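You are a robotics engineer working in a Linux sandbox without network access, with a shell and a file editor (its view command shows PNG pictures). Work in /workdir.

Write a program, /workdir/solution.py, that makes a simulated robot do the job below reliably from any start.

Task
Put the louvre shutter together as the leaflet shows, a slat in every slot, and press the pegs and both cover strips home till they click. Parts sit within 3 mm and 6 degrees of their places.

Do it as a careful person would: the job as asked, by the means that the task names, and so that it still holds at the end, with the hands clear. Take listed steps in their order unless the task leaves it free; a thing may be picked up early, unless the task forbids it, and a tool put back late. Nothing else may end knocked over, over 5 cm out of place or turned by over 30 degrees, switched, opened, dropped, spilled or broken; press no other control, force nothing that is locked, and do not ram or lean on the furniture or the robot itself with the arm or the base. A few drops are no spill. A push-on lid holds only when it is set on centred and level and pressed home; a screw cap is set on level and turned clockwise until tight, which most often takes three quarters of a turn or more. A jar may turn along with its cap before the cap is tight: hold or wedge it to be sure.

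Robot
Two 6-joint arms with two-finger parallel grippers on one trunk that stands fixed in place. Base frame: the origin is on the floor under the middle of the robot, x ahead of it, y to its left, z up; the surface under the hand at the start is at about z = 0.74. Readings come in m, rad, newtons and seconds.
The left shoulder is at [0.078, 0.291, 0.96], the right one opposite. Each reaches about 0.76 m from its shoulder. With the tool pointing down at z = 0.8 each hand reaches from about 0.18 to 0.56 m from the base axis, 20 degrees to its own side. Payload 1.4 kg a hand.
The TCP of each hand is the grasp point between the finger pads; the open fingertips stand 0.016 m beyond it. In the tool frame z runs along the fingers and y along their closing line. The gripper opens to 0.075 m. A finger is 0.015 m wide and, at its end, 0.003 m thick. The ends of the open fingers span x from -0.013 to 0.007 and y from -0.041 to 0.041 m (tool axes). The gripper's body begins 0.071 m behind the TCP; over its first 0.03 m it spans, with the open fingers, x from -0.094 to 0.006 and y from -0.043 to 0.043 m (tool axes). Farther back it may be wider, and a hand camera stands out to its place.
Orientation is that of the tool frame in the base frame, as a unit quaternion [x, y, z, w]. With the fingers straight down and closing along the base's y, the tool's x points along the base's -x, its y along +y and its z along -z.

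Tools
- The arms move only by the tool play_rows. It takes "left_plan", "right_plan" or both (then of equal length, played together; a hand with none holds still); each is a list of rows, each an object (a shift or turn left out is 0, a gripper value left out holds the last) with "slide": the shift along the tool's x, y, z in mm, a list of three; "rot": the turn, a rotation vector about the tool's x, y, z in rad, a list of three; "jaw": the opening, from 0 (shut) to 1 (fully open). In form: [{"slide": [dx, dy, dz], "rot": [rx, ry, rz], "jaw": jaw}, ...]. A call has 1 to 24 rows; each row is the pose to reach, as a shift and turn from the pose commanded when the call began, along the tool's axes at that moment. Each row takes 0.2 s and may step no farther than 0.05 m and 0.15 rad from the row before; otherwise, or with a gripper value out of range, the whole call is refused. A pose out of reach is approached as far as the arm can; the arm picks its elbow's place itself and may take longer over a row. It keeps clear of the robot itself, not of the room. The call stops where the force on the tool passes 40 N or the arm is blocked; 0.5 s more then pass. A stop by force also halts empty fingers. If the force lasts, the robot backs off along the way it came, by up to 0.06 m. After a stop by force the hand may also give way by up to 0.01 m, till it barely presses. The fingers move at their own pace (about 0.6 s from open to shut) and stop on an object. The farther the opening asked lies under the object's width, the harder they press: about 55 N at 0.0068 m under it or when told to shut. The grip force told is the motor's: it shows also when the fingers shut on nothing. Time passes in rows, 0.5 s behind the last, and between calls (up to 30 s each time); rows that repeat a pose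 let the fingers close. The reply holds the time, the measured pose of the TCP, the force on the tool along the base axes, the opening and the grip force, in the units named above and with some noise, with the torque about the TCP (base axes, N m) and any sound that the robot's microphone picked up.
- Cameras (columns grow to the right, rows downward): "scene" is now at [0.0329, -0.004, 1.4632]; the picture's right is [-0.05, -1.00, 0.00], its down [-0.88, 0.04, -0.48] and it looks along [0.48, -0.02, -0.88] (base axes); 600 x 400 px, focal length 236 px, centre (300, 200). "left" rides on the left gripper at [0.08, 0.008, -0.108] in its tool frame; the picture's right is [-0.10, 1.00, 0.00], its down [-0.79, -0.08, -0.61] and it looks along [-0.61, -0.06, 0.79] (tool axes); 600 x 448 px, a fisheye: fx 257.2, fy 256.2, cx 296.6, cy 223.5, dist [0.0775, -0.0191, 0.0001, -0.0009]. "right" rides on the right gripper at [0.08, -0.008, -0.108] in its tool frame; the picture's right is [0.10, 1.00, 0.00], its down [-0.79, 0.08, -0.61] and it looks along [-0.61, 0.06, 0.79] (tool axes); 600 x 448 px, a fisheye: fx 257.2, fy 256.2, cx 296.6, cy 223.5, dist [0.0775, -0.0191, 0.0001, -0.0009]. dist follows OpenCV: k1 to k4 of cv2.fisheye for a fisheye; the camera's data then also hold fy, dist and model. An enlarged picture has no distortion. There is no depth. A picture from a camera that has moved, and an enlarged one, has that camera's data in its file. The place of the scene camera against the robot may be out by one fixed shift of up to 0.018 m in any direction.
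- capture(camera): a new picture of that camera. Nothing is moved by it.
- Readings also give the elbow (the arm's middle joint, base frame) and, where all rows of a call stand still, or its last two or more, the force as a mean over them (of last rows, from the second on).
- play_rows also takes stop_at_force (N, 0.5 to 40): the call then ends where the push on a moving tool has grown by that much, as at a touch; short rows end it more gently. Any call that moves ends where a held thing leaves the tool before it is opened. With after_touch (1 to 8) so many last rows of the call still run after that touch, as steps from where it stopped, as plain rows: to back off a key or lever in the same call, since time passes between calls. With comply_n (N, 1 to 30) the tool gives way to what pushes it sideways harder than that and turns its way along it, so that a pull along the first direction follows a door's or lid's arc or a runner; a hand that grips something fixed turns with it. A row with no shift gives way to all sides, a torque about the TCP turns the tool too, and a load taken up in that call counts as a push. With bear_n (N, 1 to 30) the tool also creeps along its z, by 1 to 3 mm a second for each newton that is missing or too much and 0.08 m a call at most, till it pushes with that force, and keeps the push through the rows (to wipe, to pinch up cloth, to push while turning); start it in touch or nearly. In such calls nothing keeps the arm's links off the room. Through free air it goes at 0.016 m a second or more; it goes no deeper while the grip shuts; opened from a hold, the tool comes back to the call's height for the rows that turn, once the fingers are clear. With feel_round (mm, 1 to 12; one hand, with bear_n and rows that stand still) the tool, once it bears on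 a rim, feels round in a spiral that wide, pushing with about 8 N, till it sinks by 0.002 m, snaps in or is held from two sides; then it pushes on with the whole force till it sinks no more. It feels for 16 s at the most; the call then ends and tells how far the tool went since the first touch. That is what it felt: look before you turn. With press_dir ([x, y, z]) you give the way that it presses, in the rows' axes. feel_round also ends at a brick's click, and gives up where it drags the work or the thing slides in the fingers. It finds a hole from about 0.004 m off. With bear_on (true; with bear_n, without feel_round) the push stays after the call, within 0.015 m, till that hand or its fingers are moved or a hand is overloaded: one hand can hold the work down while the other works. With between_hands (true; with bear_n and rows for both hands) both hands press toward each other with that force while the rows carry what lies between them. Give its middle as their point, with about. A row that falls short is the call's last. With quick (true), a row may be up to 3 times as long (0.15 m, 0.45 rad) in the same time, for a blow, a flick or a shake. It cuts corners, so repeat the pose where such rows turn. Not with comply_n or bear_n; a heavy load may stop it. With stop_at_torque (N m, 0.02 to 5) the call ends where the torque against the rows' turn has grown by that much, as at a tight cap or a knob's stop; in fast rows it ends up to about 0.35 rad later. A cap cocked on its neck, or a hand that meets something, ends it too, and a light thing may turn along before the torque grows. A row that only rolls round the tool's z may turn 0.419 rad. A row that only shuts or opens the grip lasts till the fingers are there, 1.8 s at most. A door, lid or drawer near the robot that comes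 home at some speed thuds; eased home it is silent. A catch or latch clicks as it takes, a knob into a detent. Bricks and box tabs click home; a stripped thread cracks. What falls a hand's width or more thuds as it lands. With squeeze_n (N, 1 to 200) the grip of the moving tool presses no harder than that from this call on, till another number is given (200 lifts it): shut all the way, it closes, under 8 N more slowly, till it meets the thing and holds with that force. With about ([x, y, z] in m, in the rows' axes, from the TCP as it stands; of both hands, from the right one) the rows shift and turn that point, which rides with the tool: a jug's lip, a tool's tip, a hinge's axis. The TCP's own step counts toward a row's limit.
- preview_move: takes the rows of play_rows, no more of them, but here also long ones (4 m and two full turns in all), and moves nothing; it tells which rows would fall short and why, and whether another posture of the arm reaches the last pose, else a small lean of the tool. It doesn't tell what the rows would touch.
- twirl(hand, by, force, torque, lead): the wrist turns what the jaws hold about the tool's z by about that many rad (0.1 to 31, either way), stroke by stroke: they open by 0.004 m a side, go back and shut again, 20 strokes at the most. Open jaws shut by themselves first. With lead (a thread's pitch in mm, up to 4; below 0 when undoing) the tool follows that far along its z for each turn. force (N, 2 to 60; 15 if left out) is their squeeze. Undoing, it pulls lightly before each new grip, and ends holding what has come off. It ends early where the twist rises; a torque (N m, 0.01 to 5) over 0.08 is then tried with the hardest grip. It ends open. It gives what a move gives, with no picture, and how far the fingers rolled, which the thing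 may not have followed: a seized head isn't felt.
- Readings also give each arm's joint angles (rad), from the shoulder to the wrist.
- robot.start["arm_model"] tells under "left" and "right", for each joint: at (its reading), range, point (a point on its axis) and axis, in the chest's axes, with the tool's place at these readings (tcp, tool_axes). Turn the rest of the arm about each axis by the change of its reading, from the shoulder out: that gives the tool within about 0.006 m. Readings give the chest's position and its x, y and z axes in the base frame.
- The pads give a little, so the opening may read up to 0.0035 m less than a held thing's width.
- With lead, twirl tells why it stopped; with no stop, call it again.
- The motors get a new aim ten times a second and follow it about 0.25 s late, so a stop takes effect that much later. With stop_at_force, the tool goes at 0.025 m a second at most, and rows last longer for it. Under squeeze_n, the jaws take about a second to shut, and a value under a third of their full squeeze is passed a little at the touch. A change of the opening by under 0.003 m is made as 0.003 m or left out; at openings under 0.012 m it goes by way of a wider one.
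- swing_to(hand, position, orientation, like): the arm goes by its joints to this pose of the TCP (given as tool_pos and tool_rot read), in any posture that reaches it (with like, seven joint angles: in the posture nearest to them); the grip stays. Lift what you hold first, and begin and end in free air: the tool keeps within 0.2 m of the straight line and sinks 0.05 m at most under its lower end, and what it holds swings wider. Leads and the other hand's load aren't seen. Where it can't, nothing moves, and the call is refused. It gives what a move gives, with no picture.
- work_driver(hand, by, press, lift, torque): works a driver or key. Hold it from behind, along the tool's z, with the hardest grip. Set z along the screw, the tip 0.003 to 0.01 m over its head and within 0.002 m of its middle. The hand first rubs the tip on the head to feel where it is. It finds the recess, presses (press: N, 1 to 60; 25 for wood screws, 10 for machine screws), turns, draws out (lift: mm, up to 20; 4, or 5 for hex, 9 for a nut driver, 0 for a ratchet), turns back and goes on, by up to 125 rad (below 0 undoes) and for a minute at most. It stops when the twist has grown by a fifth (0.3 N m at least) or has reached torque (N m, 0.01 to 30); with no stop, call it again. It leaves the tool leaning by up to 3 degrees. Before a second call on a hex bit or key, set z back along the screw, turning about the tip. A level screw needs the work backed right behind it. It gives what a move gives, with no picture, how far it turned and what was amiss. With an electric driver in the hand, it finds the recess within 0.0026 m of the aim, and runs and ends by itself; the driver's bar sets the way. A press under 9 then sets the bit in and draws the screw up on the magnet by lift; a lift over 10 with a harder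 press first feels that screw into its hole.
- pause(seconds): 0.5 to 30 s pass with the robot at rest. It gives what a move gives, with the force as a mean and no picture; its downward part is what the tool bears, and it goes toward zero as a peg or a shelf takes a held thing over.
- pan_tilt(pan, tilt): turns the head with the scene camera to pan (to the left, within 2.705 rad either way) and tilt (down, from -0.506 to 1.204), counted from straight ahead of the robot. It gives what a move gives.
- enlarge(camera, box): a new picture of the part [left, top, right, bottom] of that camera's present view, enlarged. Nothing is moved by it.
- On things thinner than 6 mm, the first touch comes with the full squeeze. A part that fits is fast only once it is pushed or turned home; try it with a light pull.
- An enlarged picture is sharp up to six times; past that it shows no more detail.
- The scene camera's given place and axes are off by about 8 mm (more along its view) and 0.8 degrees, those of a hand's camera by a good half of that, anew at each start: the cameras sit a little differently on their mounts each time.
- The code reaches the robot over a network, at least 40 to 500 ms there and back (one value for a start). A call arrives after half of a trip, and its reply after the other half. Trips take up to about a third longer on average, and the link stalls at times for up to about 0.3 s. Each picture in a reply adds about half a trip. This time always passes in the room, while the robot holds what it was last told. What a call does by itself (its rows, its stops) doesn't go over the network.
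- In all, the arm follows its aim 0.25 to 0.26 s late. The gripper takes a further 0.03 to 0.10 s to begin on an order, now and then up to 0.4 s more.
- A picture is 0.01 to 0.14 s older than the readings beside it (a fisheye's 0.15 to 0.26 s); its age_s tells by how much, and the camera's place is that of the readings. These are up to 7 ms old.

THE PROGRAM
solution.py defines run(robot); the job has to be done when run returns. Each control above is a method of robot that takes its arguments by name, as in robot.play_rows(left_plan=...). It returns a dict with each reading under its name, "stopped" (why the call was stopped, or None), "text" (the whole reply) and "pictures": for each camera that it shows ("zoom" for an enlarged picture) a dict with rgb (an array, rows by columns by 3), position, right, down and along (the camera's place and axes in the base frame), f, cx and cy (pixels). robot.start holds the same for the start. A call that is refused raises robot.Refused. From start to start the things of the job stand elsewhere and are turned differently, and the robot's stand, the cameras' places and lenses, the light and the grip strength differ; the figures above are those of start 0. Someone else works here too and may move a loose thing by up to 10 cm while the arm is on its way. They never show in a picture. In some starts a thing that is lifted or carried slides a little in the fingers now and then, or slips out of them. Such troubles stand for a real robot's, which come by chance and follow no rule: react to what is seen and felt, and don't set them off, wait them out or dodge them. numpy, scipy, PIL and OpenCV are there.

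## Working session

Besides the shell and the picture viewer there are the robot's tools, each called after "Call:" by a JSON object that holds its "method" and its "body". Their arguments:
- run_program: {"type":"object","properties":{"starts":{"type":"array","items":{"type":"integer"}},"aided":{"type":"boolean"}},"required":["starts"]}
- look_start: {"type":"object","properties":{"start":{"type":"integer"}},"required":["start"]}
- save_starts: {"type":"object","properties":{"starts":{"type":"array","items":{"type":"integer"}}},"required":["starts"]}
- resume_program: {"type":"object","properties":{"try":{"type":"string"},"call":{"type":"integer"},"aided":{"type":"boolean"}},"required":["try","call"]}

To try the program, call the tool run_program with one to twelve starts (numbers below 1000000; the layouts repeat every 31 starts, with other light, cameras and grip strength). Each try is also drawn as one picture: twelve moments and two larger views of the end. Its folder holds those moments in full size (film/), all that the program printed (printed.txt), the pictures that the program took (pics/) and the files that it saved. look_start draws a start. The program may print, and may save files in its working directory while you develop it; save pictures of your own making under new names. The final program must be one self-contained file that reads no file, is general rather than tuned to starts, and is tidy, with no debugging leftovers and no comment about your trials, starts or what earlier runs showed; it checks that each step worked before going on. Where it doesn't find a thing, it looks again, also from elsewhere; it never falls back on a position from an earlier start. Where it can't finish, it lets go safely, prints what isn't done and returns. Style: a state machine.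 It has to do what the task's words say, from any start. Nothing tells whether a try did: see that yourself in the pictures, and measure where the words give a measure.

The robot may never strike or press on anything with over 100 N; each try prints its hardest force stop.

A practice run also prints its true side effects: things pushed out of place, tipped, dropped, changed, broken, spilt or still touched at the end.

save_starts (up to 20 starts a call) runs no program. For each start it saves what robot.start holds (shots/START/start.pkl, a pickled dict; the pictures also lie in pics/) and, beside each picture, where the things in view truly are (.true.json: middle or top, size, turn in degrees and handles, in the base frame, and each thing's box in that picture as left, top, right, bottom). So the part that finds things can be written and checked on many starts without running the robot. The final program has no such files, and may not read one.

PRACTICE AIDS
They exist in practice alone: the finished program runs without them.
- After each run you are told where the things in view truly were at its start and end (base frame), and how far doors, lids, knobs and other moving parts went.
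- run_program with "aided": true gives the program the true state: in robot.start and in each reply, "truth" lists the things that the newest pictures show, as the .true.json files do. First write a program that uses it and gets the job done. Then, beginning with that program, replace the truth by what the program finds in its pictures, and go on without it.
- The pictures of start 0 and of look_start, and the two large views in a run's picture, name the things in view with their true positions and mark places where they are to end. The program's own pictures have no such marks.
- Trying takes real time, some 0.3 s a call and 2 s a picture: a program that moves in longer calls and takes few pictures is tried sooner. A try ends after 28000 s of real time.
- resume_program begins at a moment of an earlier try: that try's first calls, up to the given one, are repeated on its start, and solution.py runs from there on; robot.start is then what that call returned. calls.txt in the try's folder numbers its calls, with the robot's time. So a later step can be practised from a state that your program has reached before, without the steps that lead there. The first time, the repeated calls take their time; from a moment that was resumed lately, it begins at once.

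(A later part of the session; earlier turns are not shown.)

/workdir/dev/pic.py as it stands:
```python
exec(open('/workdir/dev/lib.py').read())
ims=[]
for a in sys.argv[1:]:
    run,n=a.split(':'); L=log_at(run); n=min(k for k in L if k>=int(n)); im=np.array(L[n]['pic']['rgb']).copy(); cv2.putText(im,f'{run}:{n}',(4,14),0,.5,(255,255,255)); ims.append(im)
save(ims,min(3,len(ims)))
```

```bash
cd /workdir; python3 dev/pic.py 039_start44:630 039_start44:637 039_start44:667 039_start44:789 039_start44:792 039_start44:796 039_start44:802 039_start44:817 039_start44:825;  awk '/=== 781/{f=1} f' runs/039_start44/out.txt | cut -c1-120 | grep "slide\|ready\|===\|miss" | head -130
```

```text
=== 781 t=1353.6 wall=3612 seat 17 left strip insert 1.8 roll 0 taken [64.6 -0.  15.1] lean [-0.48  0.  ]
794 l ready [ 0.1  2.1 -0.1  0.2  0.2 -0.1] F [-1.1  0.5 -0.3] w 25.0
796 l ready [ 0.2  0.7 -0.1  0.4  0.4 -0.2] F [-0.9  0.9  0.5] w 25.0
797 l slide 0.0 1 9.4 [-0.2  0.4  0.8 -1.2 -0.  -2.2] F [-0.2  1.1  3.3] w 25.0
798 l slide 0.8 1 9.6 [-0.2 -0.9  0.6  0.   0.   0. ] F [ 2.3 -1.8  4.5] w 25.0
799 l slide 2.0 5 9.2 [ 0.5 -1.3  0.6  5.1  0.   4.2] F [-1.1  1.6  2.3] w 25.0
800 l slide 3.2 5 9.2 [ 0.  -2.1  1.  10.   0.   3.7] F [-0.1  1.2  2.6] w 25.0
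801 l slide 4.0 5 9.2 [-0.1 -1.7  0.7  6.7  0.  -1.6] F [0.1 1.4 4.6] w 25.0
   miss [ 1.7 -0.8 -0. ] 9.5
807 l ready [-0.6  1.1  0.3 -0.3  0.8  0.1] F [-0.4  1.  -0.6] w 25.0
808 l slide 0.0 1 9.4 [-0.4  1.1  0.5 -0.9 -0.  -1.6] F [-0.6  0.8  2.8] w 25.0
809 l slide 1.2 5 9.3 [-0.4  1.   0.4 -1.8 -0.  -3.3] F [ 0.7 -0.9  3.1] w 25.0
810 l slide 2.4 5 8.8 [ 0.   0.6  0.1  2.3  0.  -4.6] F [-0.3  2.2  2.6] w 25.0
811 l slide 3.6 5 8.6 [-0.2  0.3  0.3  0.7  0.  -0.4] F [-0.8  2.1  3.2] w 25.0
812 l slide 4.0 5 8.7 [-0.3 -0.1  0.3  2.4  0.  -0.7] F [0.5 1.5 2.9] w 25.0
   miss [ 0.9  0.4 -0. ] 8.3
819 l ready [-0.1  0.1  0.  -0.4  0.7  0.2] F [-0.1 -0.8 -0.2] w 25.0
820 l slide 0.0 1 8.6 [-0.6  0.4  1.   0.   0.   0. ] F [0.4 0.1 2.5] w 25.0
821 l slide 0.7 1 8.5 [-0.9  0.   0.9 -0.6 -0.  -1.1] F [ 1.5 -0.2  4.4] w 25.0
822 l slide 1.9 5 8.3 [-0.6  0.2  0.5 -2.  -0.  -3.9] F [-0.1  1.6  2. ] w 25.0
823 l slide 3.1 5 8.3 [-0.5 -0.9  0.3  7.2  0.  -4. ] F [0.1 0.1 3.7] w 25.0
824 l slide 4.0 5 8.0 [-0.4 -0.1  0.2  3.2  0.  -1.8] F [-0.2  2.   4.2] w 25.0
   miss [ 0.7 -0.1 -0. ] 9.6
831 l ready [-0.5  0.5  0.3 -0.7  0.8  0.4] F [-0.5  0.1 -0.8] w 25.0
832 l slide 0.0 1 9.0 [-1.2  0.5  0.9  0.9 -0.  -5.4] F [-0.6  1.7  1.3] w 25.0
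833 l slide 0.7 1 9.2 [-1.2  0.4  0.9 -1.7 -0.  -4.8] F [-1.8  2.1  2.4] w 25.0
834 l slide 1.9 5 10.0 [-1.  -0.1  1.1  4.9  0.  -3.6] F [-1.2  1.2  1.8] w 25.0
835 l slide 3.1 5 9.9 [-0.7  0.2  1.1  2.1  0.  -5.3] F [-0.6  0.1  3.1] w 25.0
836 l slide 4.0 5 10.4 [-0.5  0.   1.4  1.3 -0.8 -4.9] F [0.1 1.4 4.6] w 25.0
   miss [ 0.6 -0.9 -0. ] 11.6
843 l ready [ 0.8  1.1 -0.5 -0.8  0.8  0.4] F [-0.2 -0.7 -0.1] w 25.0
845 l ready [-0.1  0.8  0.  -0.7  0.9  0.4] F [ 1.  -0.6  0.1] w 25.0
846 l slide 0.0 1 10.3 [-0.1  1.   0.5 -3.  -0.  -5.2] F [-0.6  0.6  2.7] w 25.0
847 l slide 1.2 5 10.2 [-0.   0.1  0.3  0.   0.   0. ] F [-1.1  1.2  1.8] w 25.0
848 l slide 2.4 5 10.0 [ 0.2  0.6  0.2 -0.4 -0.  -0.7] F [-0.8  1.3  1.8] w 25.0
849 l slide 3.6 5 9.7 [-0.   0.1  0.1 -0.2 -0.  -0.4] F [ 1.1 -1.   4.5] w 25.0
850 l slide 4.0 5 9.2 [ 0.4 -0.4  0.1 -0.3 -0.  -0.5] F [-0.1  2.   4.1] w 25.0
   miss [ 0.5  0.4 -0. ] 9.5
857 l ready [ 0.3  0.8 -0.2 -0.4  1.3  0.2] F [-0.3 -1.4  0.6] w 25.0
858 l slide 0.0 1 9.2 [-0.3  2.4  0.8 -0.6  0.  -1.1] F [-0.9  0.9  2.5] w 25.0
859 l slide 1.2 5 9.3 [-0.7  0.7  0.9 -0.7  0.  -1.3] F [ 1.4 -1.   1.9] w 25.0
860 l slide 2.4 5 9.1 [-0.6  0.6  1.1 -0.4  0.  -0.8] F [0.3 1.4 2.7] w 25.0
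861 l slide 3.6 5 8.9 [-0.5  0.5  0.8 -1.6  0.  -2.8] F [-0.7  1.6  3.5] w 25.0
862 l slide 4.0 5 8.8 [-0.3  0.3  0.8 -1.7  0.  -3. ] F [-0.9  0.6  4.7] w 25.0
   miss [ 1.5 -0.6 -0. ] 8.7
869 l ready [ 1.5 -0.7 -0.8 -0.3  1.1  0.2] F [-0.4 -0.6 -0.5] w 25.0
871 l ready [-0.7 -1.3  0.4 -0.6  0.3  0.3] F [ 0.2 -0.4  0. ] w 25.0
873 l ready [-0.3  1.   0.2 -0.5  0.6  0.3] F [ 0.6 -1.1  0.3] w 25.0
874 l slide 0.0 1 12.0 [-0.5  0.7  1.2 -2.   0.  -2.8] F [-1.1  1.5  2.6] w 25.0
875 l slide 1.2 5 12.5 [0.5 0.1 0.6 0.  0.  0. ] F [-0.3  0.4  1.3] w 25.0
876 l slide 2.4 5 12.8 [ 0.5 -0.2  0.7 -0.1  0.4 -0.2] F [ 1.  -1.2  0.8] w 25.0
877 l slide 3.6 5 12.2 [ 0.3 -0.7  0.8 -0.   1.9  0. ] F [ 0.3 -0.4  3.7] w 25.0
878 l slide 4.0 5 12.1 [ 0.8 -1.3  0.5  0.   0.   0. ] F [-1.   1.8  3.6] w 25.0
   miss [ 0.6  0.9 -0. ] 12.3
886 SURVEY 8 s; missing [] wider0.94>0.95 stile:0.95/334/0.3 stile:0.97/322/0.6 rail:0.94/117/0.2 rail:0.99/79/0.5 peg h
=== 890 t=1538.1 wall=4254 seat 17 left strip insert 0.6 held
895 l ready [-0.3  1.3  0.2  0.3  0.4 -0.2] F [-3.   3.  -0.7] w 25.0
897 l ready [-1.9  1.2  1.1 -0.4  0.8  0.2] F [ 0.6 -0.4 -0.1] w 25.0
899 l ready [ 1.   1.4 -0.6  0.1  1.2 -0. ] F [-0.4  0.2  0. ] w 25.0
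901 l ready [-1.4 -0.8  0.8 -0.3  0.6  0.2] F [-0.2  1.4 -0.6] w 25.0
902 l slide 0.0 1 9.4 [ 0.6 -0.2  0.2  0.   0.   0. ] F [-0.5  0.   3.9] w 25.0
903 l slide 0.7 1 9.0 [ 0.5 -0.2  0.4  0.   0.   0. ] F [-1.4  2.2  3.3] w 25.0
904 l slide 1.9 5 9.3 [-0.  -0.9  0.7  0.   0.   0. ] F [-0.7  1.7  2. ] w 25.0
905 l slide 3.1 5 8.9 [-0.3 -1.7  1.   0.5  0.   0.9] F [-2.4  3.2  3.4] w 25.0
906 l slide 4.0 5 9.0 [ 0.  -2.6  0.8  0.   0.   0. ] F [-0.3  0.9  3.8] w 25.0
   miss [ 1.  -0.8 -0. ] 9.4
912 l ready [-0.1 -0.3  0.1 -0.8  0.3  0.5] F [ 0.3 -1.1  0. ] w 25.0
913 l slide 0.0 1 9.4 [-0.2  0.2  0.1 -0.9 -0.  -1.5] F [ 0.2 -1.1  6. ] w 25.0
914 l slide 0.7 1 9.3 [ 0.  -0.1  0.3  0.5  0.  -0.3] F [-0.4  0.6  3.1] w 25.0
915 l slide 1.9 5 9.5 [ 0.6 -0.8  0.3  5.1  0.  -3. ] F [-1.7  1.5  2.1] w 25.0
916 l slide 3.1 5 9.4 [ 0.2 -0.9  0.6  3.6  0.  -2.1] F [ 0.1 -0.4  4.2] w 25.0
917 l slide 4.0 5 9.1 [ 0.4 -0.8  0.7  4.5  0.  -2.9] F [-0.4  1.3  5.2] w 25.0
   miss [ 0.3  0.5 -0. ] 9.3
924 l ready [-0.4  0.9  0.2 -0.7  0.9  0.4] F [-4.   4.1 -0.3] w 25.0
925 l slide 0.0 1 9.5 [-0.5  1.3  0.5 -1.1 -0.  -1.9] F [-1.5  3.2  3.7] w 25.0
926 l slide 1.2 5 9.6 [-0.3  0.9  0.8 -1.6 -0.  -2.8] F [0.2 1.7 1.4] w 25.0
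927 l slide 2.4 5 9.5 [-0.5  0.3  0.8  4.9  0.  -3.8] F [0.7 0.7 2.5] w 25.0
928 l slide 3.6 5 9.0 [-0.3  0.3  0.8  2.9 -0.  -6.5] F [-0.8  1.4  3.1] w 25.0
929 l slide 4.0 5 9.0 [-0.3  0.3  0.8  2.6  0.  -1.5] F [-1.1  1.   3.3] w 25.0
   miss [ 1.4  0.3 -0. ] 8.9
936 l ready [-0.9 -0.8  0.5 -1.4  0.8  0.8] F [-0.5  0.  -0.2] w 25.0
937 l slide 0.0 1 11.9 [-1.5 -0.2  1.5 -1.2 -0.  -2. ] F [0.6 0.4 3. ] w 25.0
938 l slide 0.8 1 11.8 [-1.5 -0.1  1.2 -1.3 -0.  -2.1] F [-0.7 -0.2  5.7] w 25.0
939 l slide 2.0 5 12.0 [-1.2 -0.3  0.7  2.3 -0.  -5.8] F [0.1 1.9 2.2] w 25.0
940 l slide 3.2 5 13.3 [-0.7 -0.1  1.1 -1.1 -0.  -5.2] F [-0.5  1.5  3.9] w 25.0
941 l slide 4.0 5 12.8 [-0.6  0.1  0.9 -1.4 -0.  -5.3] F [ 0.4 -0.6  4.4] w 25.0
   miss [ 0.1  0.3 -0. ] 13.6
948 l ready [ 1.9  0.2 -1.1 -0.4  1.   0.2] F [0.  0.1 0.1] w 25.0
950 l ready [-0.6 -0.9  0.4 -0.7  0.4  0.4] F [ 0.3 -1.2  0.6] w 25.0
951 l slide 0.0 1 12.8 [-0.9 -0.5  1.2  0.   0.   0. ] F [-1.4  1.9  2.8] w 25.0
952 l slide 0.9 1 12.7 [-1.5 -0.6  1.   0.   0.   0. ] F [-1.2 -0.4  5.7] w 25.0
953 l slide 2.1 5 12.9 [-0.8 -1.3  0.6  0.5  0.  -0.3] F [-0.3  0.8  3.2] w 25.0
954 l slide 3.3 5 13.0 [-0.5 -2.3  0.4  5.6  0.  -3.5] F [-0.8  1.   3.5] w 25.0
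955 l slide 4.0 5 13.1 [-0.4 -2.2  0.4  6.1  0.  -3.7] F [-0.3  0.9  4.6] w 25.0
   miss [ 0.4 -0.2 -0. ] 17.1
962 l ready [-0.8  1.3  0.5 -0.9  0.6  0.5] F [ 0.   0.3 -0.6] w 25.0
964 l ready [ 0.   1.7 -0.  -0.6  1.1  0.3] F [-1.   0.2 -0.7] w 25.0
966 l ready [-2.  -0.5  1.3 -1.2  0.7  0.7] F [0.3 0.5 0.1] w 25.0
968 l ready [ 2.  -1.1 -1.2 -0.4  0.3  0.3] F [ 0.3 -0.9  2.8] w 25.0
969 l slide 0.0 1 18.4 [ -3.5  -3.8   5.6   4.7 -12.2   3.9] F [-0.4  0.1  4.2] w 25.0
970 l slide 1.6 5 17.2 [ 0.4 -2.2  1.3  6.6 -2.8 -1.4] F [ 2.  -1.8  0.6] w 25.0
971 l slide 1.6 1 17.0 [ 0.  -0.5  1.6  4.7 -3.1 -0.9] F [ 0.2 -0.6  4.5] w 25.0
972 l slide 2.8 5 16.0 [ 0.1 -0.5  1.   4.7 -0.1 -2.3] F [-1.9  3.4  3.1] w 25.0
973 l slide 2.8 1 16.1 [ 0.  -0.3  1.3  4.  -1.4 -2.5] F [0.5 0.4 4.8] w 25.0
974 l slide 4.0 5 16.1 [-0.  -0.5  1.1  4.8 -0.5 -3. ] F [-1.4  0.9  4.2] w 25.0
   miss [ 0.9  0.4 -0. ] 18.5
981 l ready [ 0.9  1.5 -0.5 -0.1  1.2  0.1] F [-1.8  0.7 -0.2] w 25.0
983 l ready [-2.1 -0.3  1.3 -0.7  0.9  0.4] F [-0.3  0.1 -0.1] w 25.0
985 l ready [-1.3 -0.   0.8 -0.9  0.8  0.6] F [-0.2 -0.5 -0.3] w 25.0
987 l ready [ 1.9  0.4 -1.1 -0.   1.  -0. ] F [ 1.2 -2.   2.1] w 25.0
988 l slide 0.0 1 12.9 [-0.   0.5  0.1  0.   0.   0. ] F [-1.5  1.5  3. ] w 25.0
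989 l slide 1.2 5 12.7 [ 1.4  0.4 -0.7  0.   0.   0. ] F [-1.1  2.4  1.7] w 25.0
990 l slide 2.4 5 12.4 [ 1.6 -0.2 -0.3  0.   0.   0. ] F [-0.9  1.8  2.7] w 25.0
991 l slide 3.6 5 12.3 [ 1.9 -1.4 -0.1  1.6  3.2 -1. ] F [-0.5  1.3  3.8] w 25.0
992 l slide 4.0 5 12.3 [ 1.8 -1.8  0.   2.5  5.   1. ] F [-0.3  0.   6.1] w 25.0
   miss [ 1.4 -0.8 -0. ] 21.5
1000 SURVEY 8 s; missing [] wider0.93>0.94 stile:0.96/336/0.3 stile:0.96/324/0.8 rail:0.92/117/0.1 rail:0.98/79/0.5 peg 
```

View /tmp/a.png

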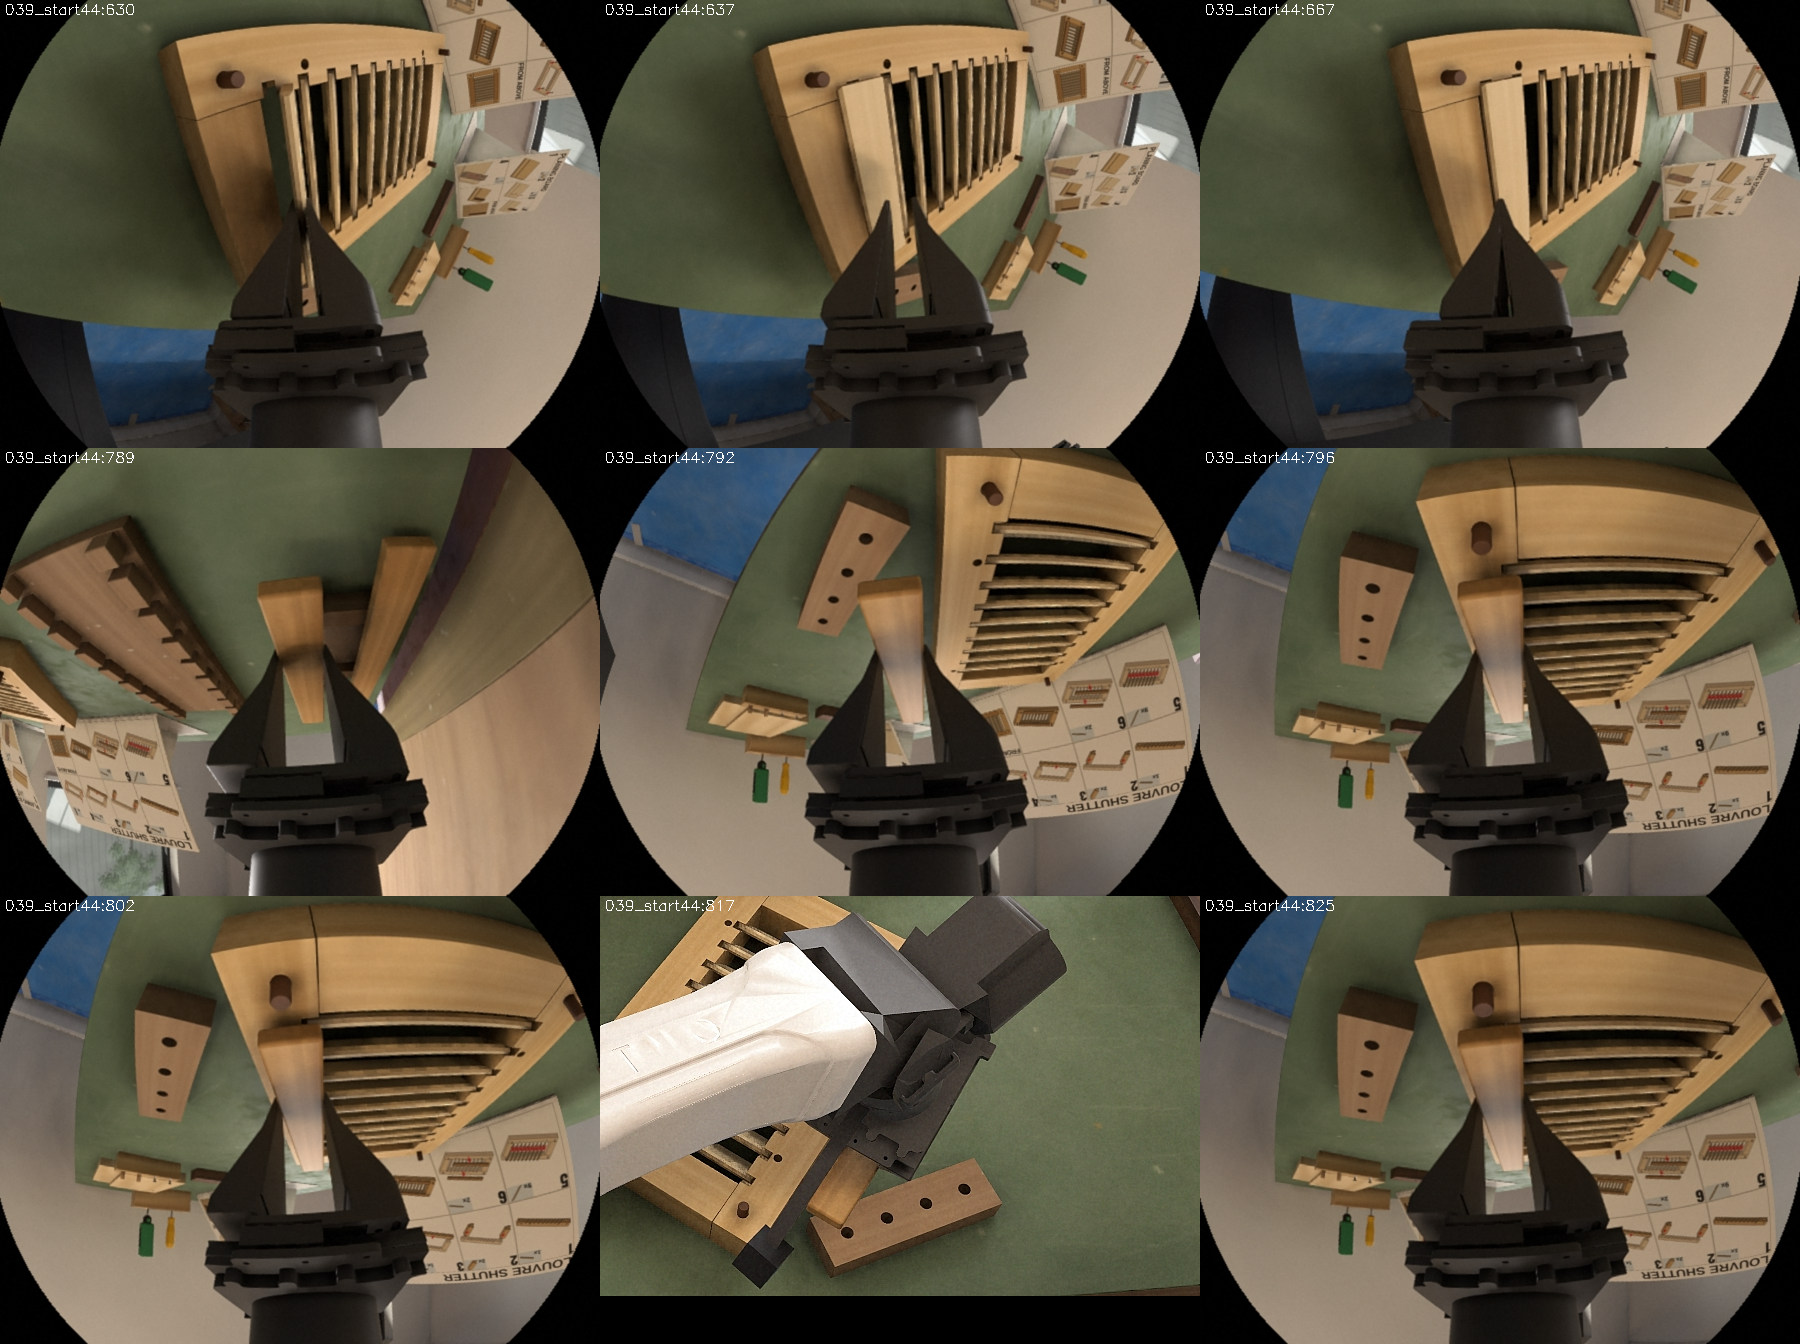

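```bash
cd /workdir; ls; wc -l src/*.py; cat src/f_cell.py
```

```text
__pycache__
dev
lay.py
mk.sh
mont.py
pics
runs
shots
solution.py
src
src_033
src_034
src_035
src_036
src_037
src_038
src_039
src_ctx19
src_ctx8
start0
   186 src/a_geom.py
   263 src/b_parts.py
   325 src/c_vision.py
   103 src/d_search.py
   182 src/e_hand.py
   339 src/f_cell.py
   293 src/g_survey.py
   487 src/h_plan.py
   543 src/i_work.py
   270 src/j_job.py
  2991 total


# ---------------------------------------------------------------- the robot and what it sees

PALE = {'stile', 'rail', 'slat', 'strip'}
FRAME_BOX = shift(y=-STILE_Y - 15 * MM), np.array([160, 118, 16]) * MM
ANYHOW = np.array([3, 3, 6, 120, 120, 80]) * MM  # the doubt about something that does not lie flat
Guess = collections.namedtuple('Guess', 'parent T sigma')


class Part(Body):
    """A part of the kit or a stand; `seat` is its place in the shutter once it has been put there.

    A small part is `astray` when it was found off its stand, and is then taken with other grasps.
    `last` is the place where it was last known for sure.
    """

    def __init__(self, belief, name, shape, *ways):
        super().__init__(belief, np.eye(4), np.zeros(6), None, shape, name)
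        self.ways, self.found, self.astray = ways, False, False
        self.seat = self.origin = self.last = None
        self.weight, self.bulky, self.failures = 8 * shape.half.prod() * 5000, shape.half.min() > 10 * MM, []

    @property
    def grasps(self):
        return self.ways[self.astray]

    def mistrust(self, hand):
        """A cost for each grasp, by how like it is to those of moves that have failed."""
        return sum(1.5 * np.exp(-apart(self.grasps.held, move.grasp.held) / 0.04) for move in self.failures
                   if move.hand is hand)

    def known(self):
        return self.found and self.bearer().found

    def bearer(self):
        """The part on the bench or in a hand that this one rides on, or else itself."""
        return self.parent.bearer() if isinstance(self.parent, Part) else self

    def place(self, parent, T, sigma):
        """Sets its pose in the room, and lets it ride on a parent from now on."""
        self.put(parent, T if parent is None else inv(parent.world()) @ T, sigma)

    def shoved(self, sigma):
        """Allows for its having moved along and about the room's axes."""
        self.doubt(sigma, pose(self.world()[:3, :3].T))

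    def suppose(self, guess):
        self.place(guess.parent, guess.T, np.zeros(6))
        self.shoved(guess.sigma)

    def stray(self):
        """Notes that it merely rests where it is believed to be."""
        self.suppose(Guess(None, self.world(), ANYHOW / 3))
        self.astray = True


class Seat:
    """A place in the shutter: a pose on a host stile, the way in, and how far the part goes along it."""

    def __init__(self, name, host, local, way, depth, mouths=()):
        self.name, self.host, self.local, self.way, self.depth = name, host, local, np.array(way), depth * MM
        self.mouths, self.part, self.turn = np.array(mouths), None, np.eye(4)
        self.done, self.snaps, self.presses, self.mends = False, 0, 0, 0

    def fill(self, part):
        self.part, part.seat = part, self

    def vacate(self):
        self.part.seat = self.part = None
        self.turn, self.done, self.snaps, self.presses, self.mends = np.eye(4), False, 0, 0, 0

    def direction(self):
        return self.host.world()[:3, :3] @ self.way

    def outside(self, distance):
        """The shift, in the seat's own axes, of a part that still has that far to go."""
        return shift(*-distance * self.way @ self.local[:3, :3])


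class Kit:
    """The parts, the stands that they come in, and the seats in the order of the leaflet.

    `drawn` tells how far the slat rack has been drawn toward the robot.
    """
    IN_HOLDER, IN_RACK, ON_TRESTLE = np.array([(0.4, 0.4, 0.3, 15, 15, 0), (1.5, 0.5, 0.2, 20, 2, 8),
                                               (1.5, 1.5, 1, 2, 2, 10)]) * MM
    PLAY = {'rail': np.array([0.4, 0.5, 0, 0, 0, 7]) * MM, 'stile': np.array([0, 1, 0, 0, 0, 6]) * MM}

    def __init__(self, belief):
        def bar(name, shape, places, symmetric=False):
            return Part(belief, name, shape, bar_grasps(shape, places, symmetric))

        def small(count, name, shape, grasps):
            ways = grasps(shape), grasps(shape, astray=True)
            return [Part(belief, name, shape, *ways) for _ in range(count)]

        self.stiles = [bar('stile', stile_shape(side), (0, -30, 30, -60, 60, -90, 90, -120, 120)) for side in (1, -1)]
        self.rails = [bar('rail', rail_shape(), (0, -20, 20, -40, 40), symmetric=True) for _ in range(2)]
        self.pegs = small(4, 'peg', peg_shape(), peg_grasps)
        self.slats = small(9, 'slat', slat_shape(), slat_grasps)
        self.strips = small(2, 'strip', strip_shape(), strip_grasps)
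        self.holder = bar('peg holder', stand_shape((68, 20, 11), solid=True), (0,))
        self.rack = Part(belief, 'slat rack', stand_shape((52, 160, 12)))
        self.trestle = Part(belief, 'strip rack', stand_shape((56, 46, 8)))
        self.stocks = {'peg': self.stock(self.holder, self.pegs, (32, 0, 0), 14.5, self.IN_HOLDER),
                       'slat': self.stock(self.rack, self.slats, (0, 33, 0), 16, self.IN_RACK),
                       'strip': self.stock(self.trestle, self.strips, (0, 57, 0), 13, self.ON_TRESTLE)}
        self.bars, self.drawn = self.stiles + self.rails, 0.0
        self.pieces = self.bars + self.pegs + self.slats + self.strips
        self.parts = self.pieces + [self.holder, self.rack, self.trestle]
        first, second = self.stiles
        across, slant = turn(z=np.pi / 2), turn(y=SLOT_SLANT)
        self.seats = [Seat('stile', first, np.eye(4), -EZ, 0)]
        ends = (RAIL_X, -RAIL_X)
        self.seats += [Seat('rail', first, shift(x, -STILE_Y) @ across, EY, 26, [(x, 0, 0)]) for x in ends]
        self.seats += [Seat('stile', first, shift(y=-2 * STILE_Y), EY, 26, [(x, -2 * STILE_Y, 0) for x in ends])]
        self.seats += [Seat('peg', stile, shift(x, side * (PEG_Y - STILE_Y), 8 * MM), -EZ, 28.5)
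                       for x in ends for stile, side in ((first, 1), (second, -1))]
        self.seats += [Seat('slat', first, shift(x, -STILE_Y, 16 * MM) @ slant @ shift(z=-19.33 * MM) @ across,
                            -slant[:3, 2], 38) for x in SLOT_X]
        self.seats += [Seat('strip', stile, shift(0, side * (PIN_Y - STILE_Y), 21 * MM), -EZ, 10)
                       for stile, side in ((first, 1), (second, -1))]
        self.frame_seats, self.peg_seats, self.slat_seats = self.seats[:4], self.seats[4:8], self.seats[8:17]

    @staticmethod
    def stock(stand, parts, pitch, height, sigma):
        """Sets parts in a row on their stand, with pitch and height in mm; gives the stand and the places."""
        for k, part in enumerate(parts):
            place = np.array(pitch) * (k - (len(parts) - 1) / 2) + height * EZ
            part.put(stand, shift(*place * MM), sigma)
            part.found = True
        return stand, [part.T for part in parts]

    def missing(self):
        return [part for part in self.pieces if not part.known()]

    def carried_by(self, parent):
        return [part for part in self.parts if part.parent is parent]

    def lose(self, part):
        """Notes that a part has to be searched for; the frame's bars are only ever lost together."""
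        if part.seat and part not in self.bars:
            part.seat.vacate()
        if part.parent or not part.astray:
            part.last = part.world()[:3, 3]
        if not part.seat:
            part.place(None, part.world(), on_plane(4 * MM, 0.03))
            part.found = False

    def recover(self, part, seat):
        """Notes that a small part has turned up: in a seat that was free, on its stand, or astray."""
        part.found, part.astray = True, part.parent is None
        if part.parent is seat.host and self.to_go(seat, part) < seat.depth - 5 * MM:
            seat.fill(part)
            self.settle(seat, self.to_go(seat, part))
        elif part.parent is seat.host:
            part.stray()

    def settle(self, seat, proud):
        """Believes a part in its seat, about that far out."""
        if seat.part.astray:
            seat.part.astray, seat.turn = False, np.eye(4)
        sigma = np.abs(seat.outside(2 * MM + max(proud, 0) / 2)[:3, 3]) + 0.6 * MM
        T = self.seat_pose(seat) @ seat.outside(max(proud, 0)) @ seat.turn
        seat.part.place(seat.host, T, np.r_[sigma, 0.005, 0.005, 0.012])

    def shove(self, share=1.0):
        """Allows for a push having moved the frame, set it askew, or opened joints that have no pegs yet."""
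        first, second = self.stiles
        first.doubt(share * SHOVED)
        riders = [part for part in self.carried_by(first) if part.name not in ('peg', 'strip')]
        for part in riders:
            if part.name in self.PLAY and not all(seat.snaps for seat in self.peg_seats):
                part.doubt(share * self.PLAY[part.name])
        if second in riders:
            moves = {part: (PEG_Y, 0, 0, 0, 0, 1) for part in riders} | {second: (2 * PEG_Y, 0, 0, 0, 0, 0)}
            first.belief.loosen({part: 0.012 * share * np.array(move) for part, move in moves.items()})

    def racking(self):
        """How far the second stile is shifted along the first."""
        return twist(self.stiles[0].world(), self.stiles[1].world())[0]

    def planned(self, seat):
        """A seat's pose on the first stile, in a true frame."""
        return seat.local if seat.host is self.stiles[0] else self.seats[3].local @ seat.local

    def seat_pose(self, seat, square=True):
        """Where a part belongs, given the frame as it truly lies; the second stile may follow askew rails."""
        T = seat.host.world() @ seat.local
        if seat is self.frame_seats[3] and not square:
            tips = [apply(inv(T) @ rail.world(), [(s * 86 * MM, 0, 0) for s in (-1, 1)]) for rail in self.rails]
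            return T @ shift(np.mean([ends[ends[:, 1].argmin(), 0] for ends in tips]))
        if seat in self.slat_seats:
            other = self.stiles[1].world() @ shift(y=2 * STILE_Y) @ seat.local
            return pose(rot((0, 0, self.racking() / (2 * STILE_Y))) @ T[:3, :3], (T + other)[:3, 3] / 2)
        return T

    def to_go(self, seat, part):
        """How far the hindmost end of a part still has to go into a seat."""
        span = {'stile': RAIL_X, 'slat': 60 * MM, 'strip': PIN_X}.get(part.name, 0)
        ends = apply(part.world(), [(s * span, 0, 0) for s in (-1, 1)])
        return ((self.seat_pose(seat)[:3, 3] - ends) @ seat.direction()).max()

    def skew(self, seat, part):
        """How far a bar in a seat is turned on the bench from where it belongs."""
        return abs(twist(self.seat_pose(seat) @ seat.turn, part.world())[5])

    def suiting(self, seat):
        if seat.name == 'stile':
            return [self.stiles[seat is not self.seats[0]]]
        return [part for part in self.parts if part.name == seat.name]

    def layout(self, *without):
        return {part: part.world() for part in self.parts if part.known() and part not in without}


class Cell:
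    """The link to the robot, with the belief about its arms, its cameras and the parts."""

    def __init__(self, robot):
        self.robot, self.belief, self.snaps, self.arms_apart = robot, Belief(), 0, 38 * MM
        self.left, self.right = self.hands = [Hand(self, name) for name in SIDE]
        self.kit = Kit(self.belief)
        self.group = Body(self.belief, np.eye(4), np.zeros(6), None, Shape(np.zeros(3)))
        self.head = self.overview = None

    def other(self, hand):
        return self.left if hand is self.right else self.right

    def call(self, control, **arguments):
        reply = getattr(self.robot, control)(**arguments)
        self.snaps += len(re.findall('snap|click', str(reply.get('heard'))))
        if 'meet the other arm' in reply['text']:
            self.arms_apart = min(self.arms_apart + 12 * MM, 65 * MM)
        return reply

    def picture(self, camera, box=None):
        if box is None:
            return self.robot.capture(camera=camera)['pictures'][camera]
        return self.robot.enlarge(camera=camera, box=[int(v) for v in box])['pictures']['zoom']

    def hand_view(self, hand, points=None):
        """The whole picture of a hand's camera, or one enlarged round some points."""
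        box = None
        if points is not None:
            pixels = hand.view.project(points)
            span = np.clip(np.ptp(pixels, axis=0).max(), 120, 320)
            low = np.clip((pixels.min(0) + pixels.max(0) - span) / 2, 0, hand.view.size - span)
            box = np.r_[low, low + span]
        picture = self.picture(hand.name, box)
        q = inverse(hand.side, camera_pose(picture) @ inv(hand.mount))
        if np.abs(q - hand.motors).max() < 0.02:
            hand.sense(q)
        return View(picture, hand.camera)

    def scene_view(self, points=None):
        """The whole scene picture, or one enlarged round some points."""
        if points is None:
            picture = self.picture('scene')
            if self.head is None:
                mount = Body(self.belief, flat(*picture['position'], 0), np.array([0, 0, 17, 14, 14, 0]) * MM)
                self.head = Body(self.belief, inv(mount.T) @ camera_pose(picture), np.zeros(6), mount)
            self.overview = View(picture, self.head)
            return self.overview
        pixels, size = self.overview.project(points), self.overview.size
        span = size * np.clip((np.ptp(pixels, axis=0) / size).max(), 1 / 6, 1)
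        low = np.clip((pixels.min(0) + pixels.max(0) - span) / 2, 0, size - span)
        return View(self.picture('scene', np.r_[low, low + span]), self.head)

    def frame_view(self):
        return self.scene_view(apply(self.kit.stiles[0].world() @ FRAME_BOX[0], block(FRAME_BOX[1])))

    def outline(self, view, body):
        """A fit yet to be solved, which leaves out edges that are hidden or lie before wood of the same shade."""
        others = [(part.shape, T, -0.3 * MM, {'slat'} != {body.name, part.name} <= PALE)
                  for part, T in self.kit.layout(body).items()]
        for hand in () if view.past else self.hands:
            margin = 6 * MM if view.camera is not hand.camera else 0.2 * MM if body is hand.held else 0.7 * MM
            others += [(shape, T, margin, False) for shape, T in hand.solids()]
        return Fit(view, body, others)

    def fit(self, view, body):
        return self.outline(view, body).solve()

    def fit_wider(self, view, fit, add_doubt, gain=0.15, least=0.7):
        """Tries a poor fit again with more doubt, which is kept only if it explains the picture far better."""
        cov = self.belief.cov.copy()
        add_doubt()
        wider = self.fit(view, fit.body)
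        SEEN.append(f'wider{fit.score:.2f}>{wider.score:.2f}')  #dbg
        if wider.score > max(fit.score + gain, least) and wider.count > fit.count / 2:
            return wider
        self.belief.cov = cov
        return fit

    def see(self, view, body, least=None, widely=True):
        """Looks for a part near where it is believed to be; tells whether it is there, or None if that is unclear."""
        fit, least = self.fit(view, body), least or (0.45 if body.name == 'slat' else 0.55)
        if widely and body.astray and body.parent is None and fit.score < 0.8:
            fit = self.fit_wider(view, fit, lambda: body.shoved(ANYHOW), 0.1)
        if widely and fit.count >= 30 and fit.score < 0.6 and body.bearer().parent is None:
            fit = self.fit_wider(view, fit, lambda: body.bearer().shoved(SHOVED))
        SEEN.append(f'{body.name}:{fit.score:.2f}/{fit.count}/{norm(fit.offset[:3]) * 1e3:.1f}')  #dbg
        if fit.score >= least:
            fit.accept()
        return fit.score >= least or (None if fit.count < 30 or fit.score > 0.3 else False)

    def fit_together(self, view, bars):
        """Fits some bars as one rigid body that rides on the first of them."""
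        self.group.parent = bars[0]
        self.group.shape.edges = np.vstack([moved_edges(inv(bars[0].world()) @ bar.world(),
                                                        self.outline(view, bar).edges) for bar in bars])
        return Fit(view, self.group, []).solve()

    def find_frame(self, view):
        """Fits the frame's bars all at once, allowing for a hard shove; tells whether it has had one."""
        first = self.kit.stiles[0]
        fit = self.fit_together(view, [bar for bar in self.kit.bars if bar.bearer() is first])
        wider = self.fit_wider(view, fit, lambda: first.shoved(4 * SHOVED), 0.08, 0.55)
        if wider is not fit:
            print('   FRAME FOUND', mm(wider.offset), fit.score, wider.score)  #dbg
            wider.accept()
        return wider is not fit

    def see_all(self, view, parts):
        """Looks for some parts; if a bar of the frame is not seen, the whole frame may have moved."""
        seen = {part: self.see(view, part) for part in parts}
        if any(seen[part] is False and part.seat and part.bulky for part in parts) and self.find_frame(view):
            seen = {part: self.see(view, part) for part in parts}
        return seen

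    def find_fingers(self, hand):
        """Finds how the hand's camera sits, from the outline of the open fingers."""
        jaws = Body(self.belief, np.eye(4), np.zeros(6), hand.arm, open_jaws_shape())
        fit = Fit(self.hand_view(hand, apply(hand.tool(), 1.15 * jaws.shape.edges[:, 0])), jaws, []).solve()
        if fit.score > 0.4:
            fit.accept()
        return fit.score > 0.4
```

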